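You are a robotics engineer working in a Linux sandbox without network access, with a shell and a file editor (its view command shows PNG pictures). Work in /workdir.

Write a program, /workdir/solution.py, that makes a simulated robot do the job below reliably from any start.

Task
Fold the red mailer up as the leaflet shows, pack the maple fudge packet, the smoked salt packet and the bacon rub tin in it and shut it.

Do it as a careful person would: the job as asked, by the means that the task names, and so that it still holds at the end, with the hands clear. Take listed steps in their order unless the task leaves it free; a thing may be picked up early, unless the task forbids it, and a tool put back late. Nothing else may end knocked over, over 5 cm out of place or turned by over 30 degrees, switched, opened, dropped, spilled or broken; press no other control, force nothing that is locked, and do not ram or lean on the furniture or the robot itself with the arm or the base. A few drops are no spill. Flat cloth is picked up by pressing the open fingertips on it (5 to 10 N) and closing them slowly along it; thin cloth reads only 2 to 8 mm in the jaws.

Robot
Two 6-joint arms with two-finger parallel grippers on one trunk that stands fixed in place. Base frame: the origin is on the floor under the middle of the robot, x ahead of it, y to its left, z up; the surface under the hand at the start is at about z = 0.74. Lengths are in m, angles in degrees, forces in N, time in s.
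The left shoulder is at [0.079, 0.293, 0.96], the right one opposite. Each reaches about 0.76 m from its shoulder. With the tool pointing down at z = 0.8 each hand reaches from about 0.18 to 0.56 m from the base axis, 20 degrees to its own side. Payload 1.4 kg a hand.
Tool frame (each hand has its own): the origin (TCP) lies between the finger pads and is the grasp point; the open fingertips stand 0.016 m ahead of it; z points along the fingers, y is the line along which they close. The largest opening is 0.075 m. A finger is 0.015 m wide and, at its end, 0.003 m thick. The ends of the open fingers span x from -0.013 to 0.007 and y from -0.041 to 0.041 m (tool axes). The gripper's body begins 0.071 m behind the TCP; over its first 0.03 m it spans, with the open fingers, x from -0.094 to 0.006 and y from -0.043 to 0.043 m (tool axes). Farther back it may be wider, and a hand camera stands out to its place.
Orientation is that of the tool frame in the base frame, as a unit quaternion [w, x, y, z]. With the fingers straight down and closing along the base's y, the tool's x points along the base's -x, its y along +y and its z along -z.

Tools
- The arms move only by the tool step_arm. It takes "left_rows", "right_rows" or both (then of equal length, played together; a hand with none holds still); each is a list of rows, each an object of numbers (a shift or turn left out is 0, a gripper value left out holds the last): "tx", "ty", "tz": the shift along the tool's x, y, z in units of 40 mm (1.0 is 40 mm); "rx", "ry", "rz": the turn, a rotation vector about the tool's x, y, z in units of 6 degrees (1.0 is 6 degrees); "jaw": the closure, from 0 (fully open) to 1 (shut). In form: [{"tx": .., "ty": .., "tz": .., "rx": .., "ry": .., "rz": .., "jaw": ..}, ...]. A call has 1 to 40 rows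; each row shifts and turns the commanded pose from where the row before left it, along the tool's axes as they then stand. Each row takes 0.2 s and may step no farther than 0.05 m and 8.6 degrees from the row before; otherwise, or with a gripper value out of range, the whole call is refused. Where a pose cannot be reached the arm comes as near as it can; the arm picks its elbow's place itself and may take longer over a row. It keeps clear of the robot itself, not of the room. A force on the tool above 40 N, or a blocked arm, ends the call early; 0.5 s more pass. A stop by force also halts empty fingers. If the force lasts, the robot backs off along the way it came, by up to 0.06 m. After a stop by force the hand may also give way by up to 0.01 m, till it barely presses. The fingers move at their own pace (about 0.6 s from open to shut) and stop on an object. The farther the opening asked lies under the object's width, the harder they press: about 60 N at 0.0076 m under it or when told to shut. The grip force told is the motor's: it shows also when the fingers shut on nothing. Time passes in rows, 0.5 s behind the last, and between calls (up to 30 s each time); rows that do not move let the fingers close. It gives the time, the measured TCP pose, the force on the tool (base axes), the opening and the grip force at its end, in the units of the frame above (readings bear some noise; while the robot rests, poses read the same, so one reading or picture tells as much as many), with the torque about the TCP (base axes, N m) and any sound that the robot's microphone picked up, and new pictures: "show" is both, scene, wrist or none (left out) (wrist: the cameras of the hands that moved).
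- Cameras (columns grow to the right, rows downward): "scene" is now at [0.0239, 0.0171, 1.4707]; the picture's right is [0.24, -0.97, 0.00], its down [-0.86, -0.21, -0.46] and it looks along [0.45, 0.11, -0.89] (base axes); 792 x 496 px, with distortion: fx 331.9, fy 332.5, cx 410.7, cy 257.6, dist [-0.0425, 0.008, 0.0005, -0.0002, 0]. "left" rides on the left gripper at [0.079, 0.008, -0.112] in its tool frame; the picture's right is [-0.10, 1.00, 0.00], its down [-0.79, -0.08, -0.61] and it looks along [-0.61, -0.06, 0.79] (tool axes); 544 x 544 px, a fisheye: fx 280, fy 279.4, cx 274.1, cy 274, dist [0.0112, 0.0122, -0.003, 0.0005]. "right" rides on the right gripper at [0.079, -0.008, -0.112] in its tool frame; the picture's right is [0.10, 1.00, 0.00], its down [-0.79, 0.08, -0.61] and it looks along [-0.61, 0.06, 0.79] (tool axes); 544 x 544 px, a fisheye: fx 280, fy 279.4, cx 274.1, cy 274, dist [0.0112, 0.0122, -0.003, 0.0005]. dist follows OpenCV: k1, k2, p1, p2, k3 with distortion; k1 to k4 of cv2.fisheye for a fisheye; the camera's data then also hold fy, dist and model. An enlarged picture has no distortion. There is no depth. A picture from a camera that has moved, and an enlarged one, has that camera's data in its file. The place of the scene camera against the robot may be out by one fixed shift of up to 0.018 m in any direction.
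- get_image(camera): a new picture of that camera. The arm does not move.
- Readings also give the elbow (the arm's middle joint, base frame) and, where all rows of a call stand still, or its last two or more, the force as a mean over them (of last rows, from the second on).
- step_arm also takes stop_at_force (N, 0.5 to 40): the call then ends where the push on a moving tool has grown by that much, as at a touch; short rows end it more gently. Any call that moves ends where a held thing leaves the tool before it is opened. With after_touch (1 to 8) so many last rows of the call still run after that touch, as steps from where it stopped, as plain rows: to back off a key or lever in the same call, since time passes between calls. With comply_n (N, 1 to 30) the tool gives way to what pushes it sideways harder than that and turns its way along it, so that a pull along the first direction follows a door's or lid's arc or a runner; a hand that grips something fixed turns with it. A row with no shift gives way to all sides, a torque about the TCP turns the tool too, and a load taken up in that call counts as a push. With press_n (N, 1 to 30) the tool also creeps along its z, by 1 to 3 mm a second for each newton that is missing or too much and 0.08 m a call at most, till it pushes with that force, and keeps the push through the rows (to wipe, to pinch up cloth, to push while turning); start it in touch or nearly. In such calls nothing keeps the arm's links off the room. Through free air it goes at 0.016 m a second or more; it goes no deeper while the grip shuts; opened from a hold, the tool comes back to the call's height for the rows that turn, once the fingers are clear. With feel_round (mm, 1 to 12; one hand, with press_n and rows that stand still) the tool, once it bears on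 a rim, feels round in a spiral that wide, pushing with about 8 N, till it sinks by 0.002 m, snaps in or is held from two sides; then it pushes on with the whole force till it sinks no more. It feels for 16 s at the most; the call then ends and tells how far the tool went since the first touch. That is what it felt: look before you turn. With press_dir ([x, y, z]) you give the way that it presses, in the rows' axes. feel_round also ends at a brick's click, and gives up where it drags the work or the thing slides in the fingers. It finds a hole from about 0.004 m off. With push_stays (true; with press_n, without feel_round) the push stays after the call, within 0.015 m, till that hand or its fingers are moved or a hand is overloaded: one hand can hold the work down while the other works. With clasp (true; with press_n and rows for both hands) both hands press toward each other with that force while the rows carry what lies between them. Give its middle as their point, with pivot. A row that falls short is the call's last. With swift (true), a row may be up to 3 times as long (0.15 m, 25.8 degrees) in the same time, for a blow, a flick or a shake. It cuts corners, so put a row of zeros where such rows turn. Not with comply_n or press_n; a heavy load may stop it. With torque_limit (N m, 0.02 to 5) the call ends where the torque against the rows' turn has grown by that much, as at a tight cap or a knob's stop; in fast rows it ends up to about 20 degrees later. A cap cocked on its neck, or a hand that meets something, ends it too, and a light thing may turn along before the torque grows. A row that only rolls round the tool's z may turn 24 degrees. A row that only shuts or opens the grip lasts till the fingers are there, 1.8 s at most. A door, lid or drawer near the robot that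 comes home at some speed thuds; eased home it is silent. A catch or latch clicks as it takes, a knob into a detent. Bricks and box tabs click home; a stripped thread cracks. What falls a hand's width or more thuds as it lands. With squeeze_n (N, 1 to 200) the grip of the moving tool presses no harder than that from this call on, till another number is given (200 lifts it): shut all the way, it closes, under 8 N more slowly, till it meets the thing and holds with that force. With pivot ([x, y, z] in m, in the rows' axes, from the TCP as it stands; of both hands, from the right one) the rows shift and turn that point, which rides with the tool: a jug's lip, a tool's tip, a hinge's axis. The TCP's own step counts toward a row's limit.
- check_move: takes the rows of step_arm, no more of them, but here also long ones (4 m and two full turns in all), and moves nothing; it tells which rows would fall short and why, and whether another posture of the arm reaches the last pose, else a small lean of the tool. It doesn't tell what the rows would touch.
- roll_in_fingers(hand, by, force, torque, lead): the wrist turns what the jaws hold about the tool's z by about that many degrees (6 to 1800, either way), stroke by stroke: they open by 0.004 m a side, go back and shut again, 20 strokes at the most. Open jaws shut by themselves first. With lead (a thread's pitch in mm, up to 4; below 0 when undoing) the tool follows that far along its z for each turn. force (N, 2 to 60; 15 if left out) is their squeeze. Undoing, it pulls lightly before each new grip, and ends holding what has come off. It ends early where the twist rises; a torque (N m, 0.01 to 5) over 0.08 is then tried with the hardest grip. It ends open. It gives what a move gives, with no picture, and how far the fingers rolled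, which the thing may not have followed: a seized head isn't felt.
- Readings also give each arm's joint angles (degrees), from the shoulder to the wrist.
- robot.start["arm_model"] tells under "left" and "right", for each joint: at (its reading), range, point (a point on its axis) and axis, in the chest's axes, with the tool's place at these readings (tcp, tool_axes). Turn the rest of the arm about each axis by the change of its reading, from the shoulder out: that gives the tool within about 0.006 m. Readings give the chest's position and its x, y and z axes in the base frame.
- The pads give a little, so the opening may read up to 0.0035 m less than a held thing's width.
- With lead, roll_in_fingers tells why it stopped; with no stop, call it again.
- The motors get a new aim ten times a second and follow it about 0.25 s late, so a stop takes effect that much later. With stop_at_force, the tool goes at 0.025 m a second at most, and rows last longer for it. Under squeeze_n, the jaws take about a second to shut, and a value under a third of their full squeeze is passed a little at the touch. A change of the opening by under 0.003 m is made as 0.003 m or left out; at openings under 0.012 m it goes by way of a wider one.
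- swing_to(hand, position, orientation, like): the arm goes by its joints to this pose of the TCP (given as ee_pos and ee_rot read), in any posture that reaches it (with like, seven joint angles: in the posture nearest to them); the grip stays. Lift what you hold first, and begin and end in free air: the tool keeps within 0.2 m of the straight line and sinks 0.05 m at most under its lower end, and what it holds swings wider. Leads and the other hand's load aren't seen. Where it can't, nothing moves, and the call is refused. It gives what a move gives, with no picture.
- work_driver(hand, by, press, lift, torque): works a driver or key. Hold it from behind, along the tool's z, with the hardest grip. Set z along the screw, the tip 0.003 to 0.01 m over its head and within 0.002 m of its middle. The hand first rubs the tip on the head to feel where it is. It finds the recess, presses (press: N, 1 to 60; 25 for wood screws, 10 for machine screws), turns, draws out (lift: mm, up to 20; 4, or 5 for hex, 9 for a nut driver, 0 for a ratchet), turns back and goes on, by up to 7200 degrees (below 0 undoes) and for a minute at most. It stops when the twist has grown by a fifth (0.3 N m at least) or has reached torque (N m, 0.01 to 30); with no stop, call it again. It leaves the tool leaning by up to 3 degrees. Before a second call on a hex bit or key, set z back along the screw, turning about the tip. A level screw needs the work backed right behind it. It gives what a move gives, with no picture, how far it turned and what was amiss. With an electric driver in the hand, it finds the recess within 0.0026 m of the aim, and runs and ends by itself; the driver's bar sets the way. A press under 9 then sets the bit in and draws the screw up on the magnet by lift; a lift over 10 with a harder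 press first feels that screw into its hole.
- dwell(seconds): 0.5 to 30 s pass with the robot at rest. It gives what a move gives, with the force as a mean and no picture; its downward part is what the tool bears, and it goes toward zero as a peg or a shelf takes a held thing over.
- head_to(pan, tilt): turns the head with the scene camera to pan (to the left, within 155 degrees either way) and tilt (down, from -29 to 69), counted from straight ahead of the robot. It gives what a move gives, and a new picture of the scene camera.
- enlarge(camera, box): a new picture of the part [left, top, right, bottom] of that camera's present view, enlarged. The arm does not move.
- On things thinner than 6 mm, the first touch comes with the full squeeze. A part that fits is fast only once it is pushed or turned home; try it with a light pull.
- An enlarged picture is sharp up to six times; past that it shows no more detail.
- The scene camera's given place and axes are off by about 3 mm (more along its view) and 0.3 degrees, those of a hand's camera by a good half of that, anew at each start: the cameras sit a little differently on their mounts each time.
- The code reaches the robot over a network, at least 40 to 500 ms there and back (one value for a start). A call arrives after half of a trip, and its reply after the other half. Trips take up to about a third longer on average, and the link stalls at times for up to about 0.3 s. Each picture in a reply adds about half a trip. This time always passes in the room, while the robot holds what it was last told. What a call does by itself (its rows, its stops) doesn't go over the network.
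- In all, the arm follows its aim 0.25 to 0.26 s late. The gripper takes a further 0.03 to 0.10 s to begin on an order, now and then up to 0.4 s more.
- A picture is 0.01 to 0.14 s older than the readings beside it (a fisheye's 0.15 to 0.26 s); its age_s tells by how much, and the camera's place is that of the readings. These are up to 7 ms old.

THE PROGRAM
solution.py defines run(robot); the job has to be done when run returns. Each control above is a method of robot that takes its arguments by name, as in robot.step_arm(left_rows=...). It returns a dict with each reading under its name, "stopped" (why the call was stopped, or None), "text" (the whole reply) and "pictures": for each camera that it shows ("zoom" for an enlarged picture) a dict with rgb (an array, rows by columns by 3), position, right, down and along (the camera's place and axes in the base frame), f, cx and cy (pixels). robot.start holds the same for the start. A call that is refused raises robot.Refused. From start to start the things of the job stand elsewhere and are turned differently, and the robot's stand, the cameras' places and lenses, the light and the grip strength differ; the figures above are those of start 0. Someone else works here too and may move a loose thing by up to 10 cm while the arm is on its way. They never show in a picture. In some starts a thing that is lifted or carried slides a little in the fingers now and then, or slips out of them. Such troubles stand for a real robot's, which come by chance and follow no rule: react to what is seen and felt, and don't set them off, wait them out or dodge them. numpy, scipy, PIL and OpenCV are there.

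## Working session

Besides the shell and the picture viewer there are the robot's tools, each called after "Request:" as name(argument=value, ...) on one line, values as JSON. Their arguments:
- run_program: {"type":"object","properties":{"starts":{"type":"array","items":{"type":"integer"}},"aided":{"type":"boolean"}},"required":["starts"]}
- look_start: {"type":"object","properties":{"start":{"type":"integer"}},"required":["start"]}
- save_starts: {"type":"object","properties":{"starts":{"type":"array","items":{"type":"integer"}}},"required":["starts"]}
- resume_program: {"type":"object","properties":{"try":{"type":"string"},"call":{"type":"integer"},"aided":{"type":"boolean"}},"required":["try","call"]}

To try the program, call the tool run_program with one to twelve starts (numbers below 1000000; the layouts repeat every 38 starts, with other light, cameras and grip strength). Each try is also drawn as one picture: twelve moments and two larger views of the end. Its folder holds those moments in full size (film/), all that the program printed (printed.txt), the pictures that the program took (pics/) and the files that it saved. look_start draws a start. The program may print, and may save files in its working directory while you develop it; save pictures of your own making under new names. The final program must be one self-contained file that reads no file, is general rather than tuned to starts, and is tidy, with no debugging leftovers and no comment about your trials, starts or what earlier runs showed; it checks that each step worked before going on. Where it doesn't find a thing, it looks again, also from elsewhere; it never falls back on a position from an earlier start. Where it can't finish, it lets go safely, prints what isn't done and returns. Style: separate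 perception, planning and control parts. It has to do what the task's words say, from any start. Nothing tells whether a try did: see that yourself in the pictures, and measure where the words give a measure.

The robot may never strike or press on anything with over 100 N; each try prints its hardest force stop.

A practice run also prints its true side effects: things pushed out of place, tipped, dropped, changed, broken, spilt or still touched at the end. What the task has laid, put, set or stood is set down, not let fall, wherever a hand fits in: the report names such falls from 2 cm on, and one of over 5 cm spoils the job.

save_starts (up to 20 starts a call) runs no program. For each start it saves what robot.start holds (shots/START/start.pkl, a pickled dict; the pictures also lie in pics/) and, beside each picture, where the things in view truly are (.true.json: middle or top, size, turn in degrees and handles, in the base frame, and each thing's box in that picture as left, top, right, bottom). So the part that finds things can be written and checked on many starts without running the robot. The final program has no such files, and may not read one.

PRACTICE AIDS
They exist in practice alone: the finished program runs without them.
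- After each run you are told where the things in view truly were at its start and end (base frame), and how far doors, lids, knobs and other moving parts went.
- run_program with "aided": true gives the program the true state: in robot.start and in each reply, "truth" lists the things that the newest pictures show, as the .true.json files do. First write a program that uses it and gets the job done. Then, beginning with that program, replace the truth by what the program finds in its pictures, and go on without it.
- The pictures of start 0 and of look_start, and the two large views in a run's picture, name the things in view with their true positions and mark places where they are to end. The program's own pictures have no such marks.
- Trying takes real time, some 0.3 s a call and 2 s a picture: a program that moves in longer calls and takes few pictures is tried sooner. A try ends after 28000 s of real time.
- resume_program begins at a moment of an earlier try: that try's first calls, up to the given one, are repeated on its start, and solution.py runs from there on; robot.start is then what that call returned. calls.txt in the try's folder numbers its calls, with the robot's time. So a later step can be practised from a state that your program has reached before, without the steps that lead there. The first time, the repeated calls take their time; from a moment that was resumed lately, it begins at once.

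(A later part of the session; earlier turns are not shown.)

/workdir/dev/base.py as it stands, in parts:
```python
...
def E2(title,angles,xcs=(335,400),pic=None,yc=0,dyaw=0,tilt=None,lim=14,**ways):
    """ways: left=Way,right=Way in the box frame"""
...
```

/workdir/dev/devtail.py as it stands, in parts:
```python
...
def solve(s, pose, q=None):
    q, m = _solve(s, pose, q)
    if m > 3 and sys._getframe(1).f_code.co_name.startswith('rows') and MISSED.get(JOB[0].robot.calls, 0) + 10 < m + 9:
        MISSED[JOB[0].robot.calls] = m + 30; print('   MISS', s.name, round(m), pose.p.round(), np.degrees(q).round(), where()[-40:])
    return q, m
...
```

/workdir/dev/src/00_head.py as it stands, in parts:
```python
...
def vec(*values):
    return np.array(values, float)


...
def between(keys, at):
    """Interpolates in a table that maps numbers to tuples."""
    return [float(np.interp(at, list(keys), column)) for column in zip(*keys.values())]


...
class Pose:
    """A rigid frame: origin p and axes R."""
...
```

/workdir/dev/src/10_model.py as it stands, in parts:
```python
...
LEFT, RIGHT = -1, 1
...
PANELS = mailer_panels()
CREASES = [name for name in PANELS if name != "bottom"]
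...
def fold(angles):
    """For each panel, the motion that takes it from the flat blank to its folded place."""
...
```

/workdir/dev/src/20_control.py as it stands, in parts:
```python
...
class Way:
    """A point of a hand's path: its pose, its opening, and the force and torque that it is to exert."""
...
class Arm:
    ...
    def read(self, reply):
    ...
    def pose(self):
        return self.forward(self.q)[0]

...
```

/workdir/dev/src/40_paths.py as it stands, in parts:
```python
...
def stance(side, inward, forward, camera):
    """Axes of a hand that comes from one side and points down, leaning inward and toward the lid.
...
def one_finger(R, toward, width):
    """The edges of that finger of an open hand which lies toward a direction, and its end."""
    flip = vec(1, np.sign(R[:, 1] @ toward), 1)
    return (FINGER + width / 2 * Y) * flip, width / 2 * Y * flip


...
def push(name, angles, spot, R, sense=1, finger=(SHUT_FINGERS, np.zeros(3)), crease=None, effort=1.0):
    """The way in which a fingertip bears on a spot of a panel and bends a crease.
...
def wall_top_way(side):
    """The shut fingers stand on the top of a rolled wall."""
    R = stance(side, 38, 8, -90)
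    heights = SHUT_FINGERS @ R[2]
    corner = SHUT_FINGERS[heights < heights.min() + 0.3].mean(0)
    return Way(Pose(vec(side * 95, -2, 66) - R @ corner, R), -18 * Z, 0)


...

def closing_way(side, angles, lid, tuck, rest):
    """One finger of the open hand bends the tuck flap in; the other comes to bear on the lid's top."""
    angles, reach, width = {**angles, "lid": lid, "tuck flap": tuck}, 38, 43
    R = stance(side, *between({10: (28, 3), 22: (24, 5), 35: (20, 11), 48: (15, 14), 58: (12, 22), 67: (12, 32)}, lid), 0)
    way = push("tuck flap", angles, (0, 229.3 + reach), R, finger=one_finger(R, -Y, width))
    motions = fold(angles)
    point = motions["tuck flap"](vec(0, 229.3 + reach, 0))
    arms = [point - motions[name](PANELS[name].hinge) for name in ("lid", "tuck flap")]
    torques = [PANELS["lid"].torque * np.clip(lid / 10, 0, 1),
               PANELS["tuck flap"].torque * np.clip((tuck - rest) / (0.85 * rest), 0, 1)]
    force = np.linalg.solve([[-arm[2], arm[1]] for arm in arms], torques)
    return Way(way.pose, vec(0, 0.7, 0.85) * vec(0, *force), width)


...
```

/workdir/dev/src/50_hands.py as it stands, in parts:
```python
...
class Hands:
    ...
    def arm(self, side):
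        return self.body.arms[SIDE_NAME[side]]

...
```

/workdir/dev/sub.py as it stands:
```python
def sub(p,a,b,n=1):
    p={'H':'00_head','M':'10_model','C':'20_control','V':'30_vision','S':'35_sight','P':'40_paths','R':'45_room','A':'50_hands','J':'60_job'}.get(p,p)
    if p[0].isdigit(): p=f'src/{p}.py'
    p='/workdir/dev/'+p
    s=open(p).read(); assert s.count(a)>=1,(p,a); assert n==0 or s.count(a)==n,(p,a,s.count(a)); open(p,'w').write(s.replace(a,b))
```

```bash
cd /workdir/runs; for s in 482 483 484 485 486 487 488; do echo "#### $s"; sed -n '/=== pack/,$p' 064_start$s/log.txt | grep -v 'journey\|measured fw\|turn the\|tuck pinched' | cut -c1-130 | sed 's/\[\([0-9]*\) [0-9]*s\]/\1/; s/  */ /g' | tail -n +5 | head -36; done
```

```text
#### 482
431 measured llw~100 | l=-3 llw=96
432 measured rlw~12 | 
447 right lid wing half: rlw=93 rerr[-17. -16. -0.]
450 right lid wing pushed from 12: l=-6 rlw=167 rerr[-6. 9. 12.]
455 measured rlw~102 | l=-3 rlw=98
=== wings call 455
456 measured l~-4 tf~1 | 
456 bend the tuck flap
471 tuck bent: tf=83
476 measured l~-3 tf~48 | tf=48
=== flaps call 476
476 shut the lid
482 closing [22. 75.] lead [ 0. 4. 10.] lag [-4. -6. -1.]: bw=91 l=15 tf=74 rerr[ 4. 2. -9.]
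483 seen 88 22 72
487 closing [35. 96.] lead [0. 4. 9.] lag [ -6. -10. -3.]: l=26 tf=102 rerr[ 6. 5. -6.]
488 seen 88 34 100
492 closing [ 46. 112.] lead [0. 2. 9.] lag [-5. -8. -9.]: l=31 tf=116 rerr[ 5. 6. -1.]
493 seen 88 39 115
497 closing [ 50. 116.] lead [ 0. -5. 1.] lag [-4. -3. -2.]: l=43 at[405. -16. -91. 0.] rerr[4. 8. 1.]
498 seen 88 48 115
502 closing [ 58. 118.] lead [ 0. -5. 1.] lag [-5. -2. -5.]: l=51 rerr[5. 7. 4.]
503 seen 88 55 113
507 closing [ 67. 114.] lead [ 0. -5. 1.] lag [-4. -3. -4.]: l=62 rerr[4. 8. 2.]
508 seen 89 64 112
512 released: l=54 tf=100 rerr[7. 8. 3.]
520 side view 89 28 69 l=28 tf=69 rwt=86
520 shut the lid
529 closing [27. 75.] lead [ 0. 4. 10.] lag [-4. 6. -5.]: rerr[ 4. -10. -5.]
530 seen 89 30 56
534 closing [35. 96.] lead [0. 8. 5.] lag [-4. 0. -0.]: l=34 tf=89 rerr[ 4. -8. -5.]
535 seen 89 38 96
539 closing [ 46. 112.] lead [ 0. 11. 8.] lag [-5. -7. -2.]: l=42 tf=115 rerr[ 5. -4. -6.]
540 seen 88 45 114
544 closing [ 50. 116.] lead [ 0. 10. 7.] lag [-5. -5. -2.]: l=46 rerr[ 5. -5. -5.]
545 seen 89 49 116
549 closing [ 58. 118.] lead [ 0. 10. 7.] lag [-5. -4. 0.]: bw=88 l=58 rerr[ 5. -5. -8.]
#### 483
383 measured llw~99 | l=-4 llw=97
384 measured rlw~12 | 
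394 carried -1 -50 2 to [400. 0. 0.] -90
395 measured | at[398. -1. -91. 0.]
401 right lid wing half: rlw=92 rerr[-14. -18. 3.]
404 right lid wing pushed from 10: l=-7 rlw=161 rerr[-0. 5. 4.]
409 measured rlw~99 | l=-4 rlw=94
=== wings call 409
410 measured l~-4 tf~0 | 
410 bend the tuck flap
425 tuck bent: tf=80
430 measured l~-2 tf~37(TRUE 46) | tf=46
=== flaps call 430
430 shut the lid
436 closing [22. 75.] lead [ 0. 4. 10.] lag [-6. -6. 1.]: bw=91 l=18 tf=76 rerr[ 6. 2. -11.]
437 seen 88 26 72
441 closing [35. 96.] lead [ 0. 9. 12.] lag [-8. -6. -5.]: l=31 tf=96 rerr[ 8. -3. -7.]
442 seen 88 37 95
446 closing [ 46. 112.] lead [ 0. 11. 15.] lag [ -9. -10. -11.]: l=38 tf=117 rerr[ 9. -1. -3.]
447 seen 88 44 112
451 closing [ 50. 116.] lead [ 0. 10. 12.] lag [ -8. -16. -10.]: l=35 tf=128 rerr[ 8. 6. -2.]
452 seen 89 39 122
456 closing [ 58. 118.] lead [ 0. 10. 12.] lag [ -6. -24. -13.]: tf=136 rerr[ 6. 14. 1.]
457 seen 89 38 111
461 closing [ 67. 114.] lead [ 0. 10. 12.] lag [ -4. -31. -21.]: rerr[ 4. 21. 9.]
462 seen 90 39 104
466 released: l=43 tf=90 rerr[ 7. 22. 10.]
 fit 474 left 0.18 shut>is_shut
 fit 475 scene 0.36 shut>is_shut
475 side view 90 90 90 l=18 tf=82 at[384. -2. -97. 0.]
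=== shut call 476
478 end real 2588 cpu 98: 
#### 484
402 measured llw~68 | l=-1 llw=66
408 left lid wing half: llw=106 lerr[ 19. -15. -0.]
411 left lid wing pushed from 68: l=-5 llw=163 lerr[2. 4. 5.]
416 measured llw~98 | llw=96
417 measured rlw~7 | 
432 right lid wing half: l=1 rlw=93 rerr[-15. -19. -1.]
435 right lid wing pushed from 8: l=-5 rlw=161
440 measured rlw~98 | rlw=94
=== wings call 440
441 measured l~-4 tf~1 | 
441 bend the tuck flap
456 tuck bent: tf=84
461 measured l~-3 tf~48 | l=-2 tf=48
=== flaps call 461
461 shut the lid
467 closing [22. 75.] lead [ 0. 4. 10.] lag [-2. -1. 4.]: bw=91 l=24 tf=68 rerr[ 2. -3. -14.]
468 seen 88 31 72
472 closing [35. 96.] lead [ 0. 16. 18.] lag [ -7. -10. -5.]: l=33 tf=94 rerr[ 7. -6. -13.]
473 seen 88 41 95
477 closing [ 46. 112.] lead [ 0. 22. 24.] lag [ -7. -18. -18.]: l=36 tf=119 rerr[ 7. -4. -6.]
478 seen 88 43 121
482 closing [ 50. 116.] lead [ 0. 16. 22.] lag [ -5. -23. -19.]: l=31 tf=128 rerr[ 5. 7. -3.]
483 seen 88 38 127
487 closing [ 58. 118.] lead [ 0. 16. 22.] lag [ -2. -31. -18.]: l=24 tf=136 rerr[ 2. 15. -4.]
488 seen 87 33 120
492 closing [ 67. 114.] lead [ 0. 16. 22.] lag [ -1. -33. -21.]: l=31 rerr[ 1. 17. -1.]
493 seen 88 39 103
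497 released: l=43 tf=88 rerr[ 6. 18. 8.]
 STOPPED 500 shut>shut_lid>withdraw>move>move stopped in row 6 (right hand): the held thing left the tool; the comma [-0.2, 1.4,
 fit 507 left 0.2 shut>is_shut
 fit 508 scene 0.48 shut>is_shut
508 side view 88 90 90 l=17 tf=82 liw=87 at[ 384. -2. -100. 0.]
=== shut call 509
511 end real 2848 cpu 104: 
#### 485
374 measured llw~103 | llw=100
375 measured rlw~8 | 
390 right lid wing half: rlw=97 rerr[-16. -18. 5.]
393 right lid wing pushed from 6: rlw=166 rerr[-4. 6. 9.]
398 measured rlw~100 | rlw=97
=== wings call 398
399 measured l~-4 tf~4 | 
399 bend the tuck flap
414 tuck bent: tf=80
419 measured l~-0 tf~35(TRUE 46) | tf=46
=== flaps call 419
419 shut the lid
425 closing [22. 75.] lead [ 0. 4. 10.] lag [-5. -2. 1.]: l=20 tf=75 rerr[ 5. -2. -11.]
426 seen 88 27 69
430 closing [35. 96.] lead [ 0. 11. 12.] lag [-8. -4. -4.]: l=32 tf=92 rerr[ 8. -7. -9.]
431 seen 88 38 90
435 closing [ 46. 112.] lead [ 0. 15. 14.] lag [-9. -8. -7.]: l=40 tf=115 rerr[ 9. -7. -7.]
436 seen 89 45 112
440 closing [ 50. 116.] lead [ 0. 15. 12.] lag [-9. -5. -5.]: l=49 rerr[ 9. -9. -8.]
441 seen 89 51 111
445 closing [ 58. 118.] lead [ 0. 15. 12.] lag [-9. -4. -3.]: l=59 rerr[ 9. -11. -9.]
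446 seen 91 58 116
450 closing [ 67. 114.] lead [ 0. 15. 12.] lag [-8. -8. -5.]: l=70 rerr[ 8. -7. -8.]
451 seen 92 67 118
455 released: l=75 tf=101 rerr[ 7. -5. -8.]
463 side view 91 88 88 l=92 tf=88
=== shut call 464
466 end real 2472 cpu 96: 
#### 486
555 measured llw~96 | l=-2 llw=94
556 measured rlw~8 | 
571 right lid wing half: rlw=94 rerr[-16. -18. 2.]
574 right lid wing pushed from 9: l=-5 rlw=161 rerr[-3. 6. 6.]
579 measured rlw~99 | l=-2 rlw=94
=== wings call 579
580 measured l~-4 tf~4 | 
580 bend the tuck flap
595 tuck bent: tf=81
600 measured l~-3 tf~47 | tf=47
=== flaps call 600
600 shut the lid
606 closing [22. 75.] lead [ 0. 4. 10.] lag [-3. -4. -1.]: bw=91 l=21 tf=70 rerr[ 3. -0. -9.]
607 seen 89 28 69
611 closing [35. 96.] lead [ 0. 12. 13.] lag [ -7. -11. -6.]: l=31 tf=96 rerr[ 7. -1. -7.]
612 seen 89 38 101
616 closing [ 46. 112.] lead [ 0. 13. 18.] lag [ -8. -14. -13.]: l=37 tf=117 rerr[ 8. 1. -4.]
617 seen 89 44 114
621 closing [ 50. 116.] lead [ 0. 11. 15.] lag [ -7. -19. -11.]: l=34 tf=127 rerr[ 7. 8. -4.]
622 seen 88 40 124
626 closing [ 58. 118.] lead [ 0. 11. 15.] lag [ -5. -25. -15.]: tf=136 rerr[ 5. 15. -1.]
627 seen 88 38 121
631 closing [ 67. 114.] lead [ 0. 11. 15.] lag [ -3. -32. -22.]: rerr[ 3. 21. 6.]
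632 seen 89 39 103
636 released: l=45 tf=87 rerr[ 6. 18. 7.]
 STOPPED 639 shut>shut_lid>withdraw>move>move stopped in row 7 (right hand): the held thing left the tool; the comma [-0.5, -0.4
646 side view 89 17 82 l=18 tf=82 at[397. -10. -98. 0.]
646 shut the lid
655 closing [22. 82.] lead [ 0. 4. 10.] lag [-1. 8. -7.]: l=20 rerr[ 1. -12. -3.]
656 seen 89 24 64
660 closing [35. 96.] lead [0. 7. 4.] lag [ -4. 19. -10.]: bw=88 l=41 rerr[ 4. -26. 6.]
661 seen 88 44 89
665 closing [ 46. 112.] lead [ 0. 17. 13.] lag [-10. 15. -6.]: l=54 tf=112 at[414. -14. -89. 0.] rerr[ 10. -33. -7.
 fit 666 left 0.05 shut>shut_lid>tuck_in
 fit 668 left 0.6 shut>shut_lid>tuck_in
668 seen 89 52 119
#### 487
376 measured llw~104 | llw=102
377 measured rlw~8 | 
392 right lid wing half: l=0 rlw=90 rerr[-12. -16. 3.]
395 right lid wing pushed from 9: l=-6 rlw=161 rerr[-1. 8. 9.]
400 measured rlw~99 | l=-3 rlw=95
=== wings call 400
401 measured l~-4 tf~4 | 
401 bend the tuck flap
416 tuck bent: tf=83
421 measured l~-0 tf~35(TRUE 48) | tf=48
=== flaps call 421
421 shut the lid
427 closing [22. 75.] lead [ 0. 4. 10.] lag [ -7. -13. -1.]: bw=91 l=17 tf=78 rerr[ 7. 9. -9.]
 fit 428 left 0.6 shut>shut_lid>tuck_in
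428 seen 87 30 129
432 closing [ 50. 116.] lead [ 0. 1. 35.] lag [ -9. -11. -38.]: l=31 tf=99 rerr[ 9. 11. 3.]
433 seen 87 40 99
437 closing [ 58. 118.] lead [ 0. 1. 35.] lag [-10. -11. -35.]: l=39 tf=112 rerr[10. 11. 0.]
438 seen 87 47 112
442 closing [ 67. 114.] lead [ 0. 1. 35.] lag [ -7. -12. -37.]: tf=115 rerr[ 7. 11. 2.]
443 seen 87 46 111
447 released: l=48 tf=93 rerr[10. 7. 13.]
455 side view 89 22 66 l=21 tf=67 at[387. -11. -98. 0.]
455 shut the lid
464 closing [22. 75.] lead [ 0. 4. 10.] lag [-4. 6. -6.]: rerr[ 4. -10. -4.]
 fit 465 left 0.56 shut>shut_lid>tuck_in
465 seen 89 23 76
469 closing [35. 96.] lead [ 0. 5. 11.] lag [ -7. 4. -19.]: bw=88 l=34 tf=69 rerr[ 7. -10. 8.]
470 seen 88 38 80
474 closing [ 46. 112.] lead [ 0. 12. 10.] lag [ -7. -10. -2.]: l=51 tf=91 at[404. -13. -88. 0.] rerr[ 7. -2. -8.]
 fit 475 left 0.06 shut>shut_lid>tuck_in
477 seen 89 55 91
481 closing [ 46. 112.] lead [ 0. 26. 17.] lag [ 4. -16. -12.]: l=42 tf=115 rerr[ -4. -10. -5.]
482 seen 88 45 118
486 closing [ 50. 116.] lead [ 0. 22. 16.] lag [ 3. -12. -13.]: l=46 rerr[ -3. -11. -4.]
487 seen 88 49 115
#### 488
369 measured llw~102 | l=-2 llw=97
370 measured rlw~8 | 
385 right lid wing half: l=1 rlw=93 rerr[-16. -14. 4.]
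388 right lid wing pushed from 8: l=-5 rlw=164 rerr[-7. 8. 12.]
393 measured rlw~102 | l=-2 rlw=96
=== wings call 393
394 measured l~-4 tf~4 | 
394 bend the tuck flap
409 tuck bent: tf=83
414 measured l~-3 tf~48 | tf=48
=== flaps call 414
414 shut the lid
420 closing [22. 75.] lead [ 0. 4. 10.] lag [-6. -6. -3.]: bw=91 l=17 tf=72 rerr[ 6. 2. -7.]
421 seen 89 21 74
425 closing [35. 96.] lead [0. 3. 9.] lag [-8. -3. -1.]: l=33 tf=95 rerr[ 8. -0. -8.]
426 seen 89 39 103
430 closing [ 46. 112.] lead [ 0. 4. 15.] lag [-9. -7. -9.]: l=38 tf=114 rerr[ 9. 3. -7.]
431 seen 89 43 113
435 closing [ 50. 116.] lead [ 0. 2. 12.] lag [-8. -9. -6.]: tf=122 rerr[ 8. 7. -7.]
436 seen 90 45 116
440 closing [ 58. 118.] lead [ 0. 2. 12.] lag [ -7. -15. -14.]: tf=129 rerr[ 7. 13. 2.]
441 seen 90 44 115
445 closing [ 67. 114.] lead [ 0. 2. 12.] lag [ -5. -19. -18.]: l=46 tf=131 rerr[ 5. 16. 6.]
446 seen 90 49 115
450 released: tf=93 rerr[ 9. 17. 9.]
 STOPPED 453 shut>shut_lid>withdraw>move>move stopped in row 7 (right hand): the held thing left the tool; the comma [-0.3, -0.5
460 side view 90 20 80 l=21 tf=78 at[382. -4. -94. 0.]
460 shut the lid
469 closing [22. 80.] lead [ 0. 4. 10.] lag [-4. 7. -5.]: rerr[ 4. -11. -5.]
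470 seen 89 25 132
474 closing [ 50. 116.] lead [ 0. -6. 29.] lag [ -5. 8. -31.]: bw=88 l=30 tf=126
475 seen 88 33 126
479 closing [ 58. 118.] lead [ 0. -6. 29.] lag [ -3. 5. -31.]: l=27 tf=130
480 seen 87 30 129
484 closing [ 67. 114.] lead [ 0. -6. 29.] lag [ -1. 5. -27.]: 
485 seen 87 31 121
```

```bash
cd /workdir/runs; echo "#### 478"; cat 064_start478/log.txt | grep -v 'journey' | cut -c1-130 | sed 's/\[\([0-9]*\) [0-9]*s\]/\1/; s/  */ /g' | tail -50; for d in 064*; do echo $d $(grep '===' $d/log.txt | awk '{print $2":"$4}') $(grep -c While $d/log.txt); done
```

```text
#### 478
24 park smoked salt packet [386. 312. 0.] 40 -> [356. 352. 0.] -50
38 bite grip 1 70 ease 21
42 bite 1.6 
49 bite 9.5 fw=8
57 bite 27.7 fw=27 at[ 444. 32. -104. 0.]
65 bite 52.7 fw=53 at[ 456. 27. -103. 0.]
68 measured fw~53 | 
=== front call 68
69 measured fw~54 bw~-0 | 
69 raise the back wall
78 carried 1 32 4 to [400. -0. 0.] -112
79 measured | fw=87 at[ 418. 3. -112. 0.]
81 overbent: fw=142 lfe=-9 rfe=-9 at[ 421. 8. -112. 0.] rerr[-9. 8. 8.]
84 measured | fw=93 lfe=-1 rfe=-1 at[ 408. 8. -111. 0.]
89 tipped: fw=89 bw=29 low=3 at[ 415. 6. -111. 29.]
 fit 97 scene 0.57 fold_back_wall>measured
97 measured fw~58 bw~8 tipped | fw=85 bw=9 at[ 410. 8. -111. 9.]
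97 raise the back wall
101 measured fw~58(TRUE 85) | at[ 409. 9. -111. 0.]
105 lifted: bw=15 rlw=22 rerr[ -0. -11. -9.]
 fit 112 scene 0.42 fold_back_wall>measured
 fit 113 scene 0.5 fold_back_wall>measured
 fit 114 scene 0.13 fold_back_wall>measured
While trying to raise the back wall: the mailer is not to be seen
 fit 115 scene 0.43 fold_back_wall>measured
 fit 116 scene 0.5 fold_back_wall>measured
 fit 117 scene 0.1 fold_back_wall>measured
While trying to raise the back wall: the mailer is not to be seen
 fit 118 scene 0.43 fold_back_wall>measured
 fit 119 scene 0.52 fold_back_wall>measured
 fit 120 scene 0.09 fold_back_wall>measured
While trying to raise the back wall: the mailer is not to be seen
 fit 121 scene 0.43 fold_back_wall>measured
 fit 122 scene 0.5 fold_back_wall>measured
 fit 123 scene 0.12 fold_back_wall>measured
While trying to raise the back wall: the mailer is not to be seen
 fit 124 scene 0.43 fold_back_wall>measured
 fit 125 scene 0.51 fold_back_wall>measured
 fit 126 scene 0.09 fold_back_wall>measured
While trying to raise the back wall: the mailer is not to be seen
 fit 127 scene 0.43 fold_back_wall>measured
 fit 128 scene 0.5 fold_back_wall>measured
 fit 129 scene 0.13 fold_back_wall>measured
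While trying to raise the back wall: the mailer is not to be seen
 fit 130 scene 0.43 fold_back_wall>measured
 fit 131 scene 0.5 fold_back_wall>measured
 fit 132 scene 0.1 fold_back_wall>measured
While trying to raise the back wall: the mailer is not to be seen
FAILURE could not raise the back wall
133 end real 648 cpu 28: at[ 414. 9. -110. 16.]
064_start474 survey:5 front:54 back:125 ears_l:163 ears_r:202 side_r:251 side_l:297 pack:348 wings:407 flaps:428 2
064_start475 survey:5 front:90 back:163 ears_l:201 ears_r:240 side_r:289 side_l:333 pack:405 wings:450 flaps:473 2
064_start478 survey:5 front:68 7
064_start480 survey:5 front:56 back:114 ears_l:152 ears_r:191 side_r:238 side_l:282 pack:333 wings:378 flaps:399 shut:444 0
064_start481 survey:5 front:65 back:123 ears_l:161 ears_r:200 side_r:247 side_l:291 pack:363 wings:408 flaps:429 1
064_start482 survey:5 front:116 back:189 ears_l:227 ears_r:266 side_r:313 side_l:359 pack:410 wings:455 flaps:476 shut:620 1
064_start483 survey:5 front:70 back:128 ears_l:166 ears_r:205 side_r:254 side_l:298 pack:362 wings:409 flaps:430 shut:476 0
064_start484 survey:5 front:79 back:137 ears_l:175 ears_r:214 side_r:271 side_l:317 pack:381 wings:440 flaps:461 shut:509 1
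064_start485 survey:5 front:76 back:134 ears_l:172 ears_r:211 side_r:258 side_l:302 pack:353 wings:398 flaps:419 shut:464 0
064_start486 survey:5 front:244 back:315 ears_l:353 ears_r:392 side_r:439 side_l:483 pack:534 wings:579 flaps:600 shut:793 1
064_start487 survey:5 front:61 back:132 ears_l:170 ears_r:209 side_r:256 side_l:300 pack:355 wings:400 flaps:421 shut:510 0
064_start488 survey:5 front:71 back:129 ears_l:167 ears_r:206 side_r:253 side_l:297 pack:348 wings:393 flaps:414 shut:498 0
```

```bash
cd /workdir/dev; cat base.py | head -70; cd ../runs; for d in 064*; do echo $d $(grep -A1 'lifted' $d/log.txt | grep lifted | sed 's/.*lifted://' | tr '\n' ';'); done
```

```text
import pickle,glob
for _f in ('00_head','10_model','20_control'): exec(open(f'/workdir/dev/src/{_f}.py').read())
exec(open('/workdir/dev/geom.py').read())
np.set_printoptions(precision=1,suppress=True,linewidth=200)
START=pickle.load(open('/workdir/shots/17/start.pkl','rb'));ARMS={h:Arm(h,START) for h in HANDS}
def pointing(lx,ly,cam):
    z=unit([np.tan(np.radians(lx)),np.tan(np.radians(ly)),-1]);x=vec(cos(cam),sin(cam),0);x=unit(x-Z*(x@z)/z[2]);return np.stack([x,cross(z,x),z],1)
def ev(title,xc,angles,yc=0,yaw=-90,pic=None,**hands):
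    box=Pose.flat(xc,yc,yaw);qs={};ws={};s=title+': '
    for h,(p,R,w) in hands.items():
        qs[h],m=ARMS[h].solve(box@Pose(p,R));ws[h]=w;s+=f'{h[0]} {np.degrees(qs[h]).round().astype(int)}'+(f' MISS {m:.0f} ' if m>1 else ' ')
    o=clear(ARMS,qs,ws,box,angles);print(s,' '.join(f'{k}={v:.0f}' for k,v in o.items() if v<(100 if k=='hands' else 12)))
    if pic is not None: pic.append(draw(ARMS,qs,ws,box,angles,title))
def save(pic,cols=2):
    while len(pic)%cols: pic.append(pic[0]*0)
    cv2.imwrite('/workdir/view/a.png',np.vstack([np.hstack(pic[i:i+cols]) for i in range(0,len(pic),cols)]))
for _f in sorted(glob.glob('/workdir/dev/src/3*.py')): exec(open(_f).read())
import json
def truth_of(n):
    o={}
    for f in glob.glob(f'/workdir/shots/{n}/pics/*.true.json'):
        j=json.load(open(f))
        for t in (j if isinstance(j,list) else j['things']): o[t['name']]=t
    return o
def overlay(tr,pic):
    e=Edges(pic,tr.panel_places(),tr.spheres());o=pic.data['rgb'][...,::-1].copy()
    if len(e.points):
        off,f=e.find(pic,np.full(len(e.points),3.))
        for p,g,r in zip(e.pixels,f,~e.border): cv2.circle(o,tuple(p.round().astype(int).tolist()),1,((255,255,0) if r else (0,255,0)) if g else (255,0,0),-1)
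    return o

exec(open('/workdir/dev/src/40_paths.py').read());exec(open('/workdir/dev/src/45_room.py').read())
def E2(title,angles,xcs=(335,400),pic=None,yc=0,dyaw=0,tilt=None,lim=14,**ways):
    """ways: left=Way,right=Way in the box frame"""
    s=title+':'
    for xc in xcs:
        box=Pose.flat(xc,yc,-90+dyaw);qs={};ws={};s+=f'  [{xc}]'
        for h,w in ways.items():
            w=w.seen_from(box);qs[h]=ARMS[h].solve(w.pose)[0];ws[h]=w.width or 0;w.width=ws[h];s+=f' {h[0]}{ARMS[h].ease([w],-99):.0f}'
        b=box if tilt is None else box@tilt
        o=clear(ARMS,qs,ws,b,angles,tipfree=12);s+=' '+' '.join(f'{k}={v:.0f}' for k,v in o.items() if v<(40 if k in('hands','arms') else lim) and 'lim' not in k)
    print(s)
    if pic is not None: pic.append(draw(ARMS,qs,ws,b,angles,title))
import itertools
def S2(title,options,cases,hand,xcs=(335,410),dyaw=0,touch=(),top=5,yc=0):
    """cases(*option) -> list of (angles, Way, other Way or None); maximise the least margin"""
    res=[];oth='left' if hand=='right' else 'right'
    for opt in itertools.product(*options):
        worst=(99,'');cut=res[top-1][0] if len(res)>=top else -99
        for xc in xcs:
            box=Pose.flat(xc,yc,-90+dyaw)
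            for i,(A,w,o) in enumerate(cases(*opt)):
                w=w.seen_from(box);w.width=w.width or 0;worst=min(worst,(ARMS[hand].ease([w],-99),f'{i}ease'))
                if worst[0]<cut: break
                qs={hand:ARMS[hand].solve(w.pose)[0]};ws={hand:w.width}
                if o: qs[oth]=ARMS[oth].solve(box@o.pose)[0];ws[oth]=o.width or 0
                for k,v in clear(ARMS,qs,ws,box,A,tipfree=16).items():
                    if k=='hands': v=(v-8)*.8
                    elif k=='arms': v=v*.8+5
                    elif k[0]!=hand[0] or 'lim' in k: continue
                    elif k[2:] in touch: v=v*4+20
                    worst=min(worst,(v,f'{i}{k}'))
                if worst[0]<cut: break
            if worst[0]<cut: break
        res.append((worst[0],opt,worst[1]));res.sort(key=lambda t:-t[0])
    print(title,' | '.join(f'{s} {v:.0f} {k}' for v,s,k in res[:top]),flush=True)
064_start474 bw=76 l=6 rlw=24;
064_start475 bw=18 rlw=24 rerr[ -0. -11. -6.]; bw=78 l=6 rlw=29 rerr[ 0. -3. -6.];
064_start478 bw=15 rlw=22 rerr[ -0. -11. -9.];
064_start480 fw=85 bw=76 l=6 rlw=29 rerr[ 4. -5. -6.];
064_start481 bw=75 l=6 rlw=26 rerr[ 1. 1. -7.];
064_start482 bw=14 rlw=21 rerr[ 3. -9. -4.]; bw=76 l=6 rlw=30 rerr[ 2. -2. -6.];
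064_start483 bw=73 l=6 rlw=28 rerr[ 3. 0. -6.];
064_start484 bw=76 l=6 rlw=26 rerr[ 3. -5. -8.];
064_start485 bw=77 l=6 rlw=26 rerr[ 3. -2. -8.];
064_start486 bw=75 l=6 rlw=34 rerr[ 2. -2. -7.];
064_start487 bw=77 l=6 rlw=26 rerr[ 1. -3. -6.];
064_start488 bw=77 l=6 rlw=26;
```

```bash
cd /workdir/dev; python - <<'E'
from sub import sub
s=open('src/40_paths.py').read()
a=s.index('def closing_way(')
s=s[:a]+'''def tucking_way(side, angles, lid, tuck, rest):
    """One finger of the open hand bends the tuck flap in, and draws the lid forward; the other passes behind that."""
    angles, reach, width = {**angles, "lid": lid, "tuck flap": tuck}, 38, 62
    R = stance(side, *between({10: (28, 3), 22: (24, 5), 35: (20, 8), 44: (16, 10)}, lid), 0)
    way = push("tuck flap", angles, (0, 229.3 + reach), R, finger=one_finger(R, -Y, width))
    motions = fold(angles)
    point = motions["tuck flap"](vec(0, 229.3 + reach, 0))
    arms = [point - motions[name](PANELS[name].hinge) for name in ("lid", "tuck flap")]
    torques = [PANELS["lid"].torque * np.clip(lid / 10, 0, 1),
               PANELS["tuck flap"].torque * np.clip((tuck - rest) / (0.85 * rest), 0, 1)]
    force = np.linalg.solve([[-arm[2], arm[1]] for arm in arms], torques)
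    return Way(way.pose, vec(0, 0.7, 0.85) * vec(0, *force), width)


def corner_way(side, angles, lid, width):
    """The fingers hold the lid and the tuck flap at their corner, and so keep that bent."""
    motion = fold({**angles, "lid": lid})["lid"]
    along, inward = motion.R[:, 1], motion.R[:, 2]
    middle = motion(PANELS["tuck flap"].hinge) - 33 * along + 15 * inward
    return Way(Pose(middle, stance(side, 14, lid - 34, 0)), 3.5 * inward - 4 * along, width)


def lid_way(side, angles, lid, effort=1.0):
    """The far finger of the open hand presses the lid down."""
    R = stance(side, 12, 16, 0)
    way = push("lid", {**angles, "lid": lid}, (0, 189), R, finger=one_finger(R, Y, 68), effort=effort)
    return Way(way.pose, way.force, 68)
'''
open('src/40_paths.py','w').write(s)
E
cat > s20.py <<'E'
exec(open('/workdir/dev/base.py').read())
A={n:90 for n in CREASES};A.update({'left lid wing':97,'right lid wing':97})
H=wall_top_way(LEFT);XS=(385,400,420)
for l,t in ((-3,48),(22,75),(35,96),(43,116)):
    w=tucking_way(RIGHT,A,l,t,48);E2(f'tuck {l} {t} {w.pose.p} {w.force}',{**A,'lid':l,'tuck flap':t},XS,right=w,left=H,lim=8)
for l in (43,50,60,66,72):
    w=corner_way(RIGHT,A,l,34);E2(f'corner {l} {w.pose.p} {w.force}',{**A,'lid':l,'tuck flap':128},XS,right=w,left=H,lim=8)
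for l in (72,90):
    w=lid_way(RIGHT,A,l,1.2 if l<90 else 2.5);E2(f'lid {l} {w.pose.p} {w.force}',{**A,'lid':l,'tuck flap':98 if l<90 else 90},XS,right=w,left=H,lim=8)
E
python s20.py
```

```text
tuck -3 48 [  0.7  70.3 206.1] [ 0. -0. -0.]:  [385] r17 l18 r:tf=7  [400] r13 l17 r:tf=7  [420] r6 l17 r:tf=7
tuck 22 75 [  1.    8.1 167.6] [ 0.   0.6 -4.4]:  [385] r30 l18   [400] r29 l17   [420] r26 l17 
tuck 35 96 [  1.4  -6.3 135.4] [ 0.   3.1 -5.6]:  [385] r30 l18   [400] r30 l17   [420] r30 l17 
tuck 43 116 [  1.4  -3.2 114.7] [ 0.   4.  -5.5]:  [385] r30 l18 r:tf=7  [400] r30 l17 r:tf=7  [420] r30 l17 r:tf=7
corner 43 [  0.   -6.8 110.3] [ 0.   0.2 -5.3]:  [385] r30 l18 r:lid=4 r:tf=2  [400] r30 l17 r:lid=4 r:tf=2  [420] r30 l17 r:lid=4 r:tf=2
corner 50 [  0.  -11.9 102.2] [ 0.   0.8 -5.3]:  [385] r30 l18 r:lid=4 r:tf=2 arms=38  [400] r30 l17 r:lid=4 r:tf=2 arms=39  [420] r30 l17 r:lid=4 r:tf=2 arms=40
corner 60 [  0.  -17.4  89.8] [ 0.   1.7 -5. ]:  [385] r30 l18 r:lid=3 r:tf=2  [400] r30 l17 r:lid=3 r:tf=2  [420] r30 l17 r:lid=3 r:tf=2
corner 66 [  0.  -19.7  81.9] [ 0.   2.2 -4.8]:  [385] r30 l18 r:lid=3 r:tf=1 l:lid=8 l:llw=8  [400] r30 l17 r:lid=3 r:tf=1 l:lid=8 l:llw=8  [420] r30 l17 r:lid=3 r:tf=1 l:lid=8 l:llw=8
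corner 72 [  0.  -21.1  73.8] [ 0.   2.7 -4.6]:  [385] r26 l18 r:lid=3 r:tf=1 l:lid=8 l:llw=8  [400] r28 l17 r:lid=3 r:tf=1 l:lid=8 l:llw=8  [420] r30 l17 r:lid=3 r:tf=1 l:lid=8 l:llw=8
lid 72 [ -1.9 -41.4  79.3] [ 0.  -1.7 -5.2]:  [385] r30 l18 l:lid=8 l:llw=8 arms=34  [400] r30 l17 l:lid=8 l:llw=8 arms=35  [420] r30 l17 l:lid=8 l:llw=8 arms=36
lid 90 [ -1.9 -45.6  58.1] [  0.   -0.  -11.4]:  [385] r30 l18 arms=38  [400] r30 l17 arms=38  [420] r30 l17 arms=39
```

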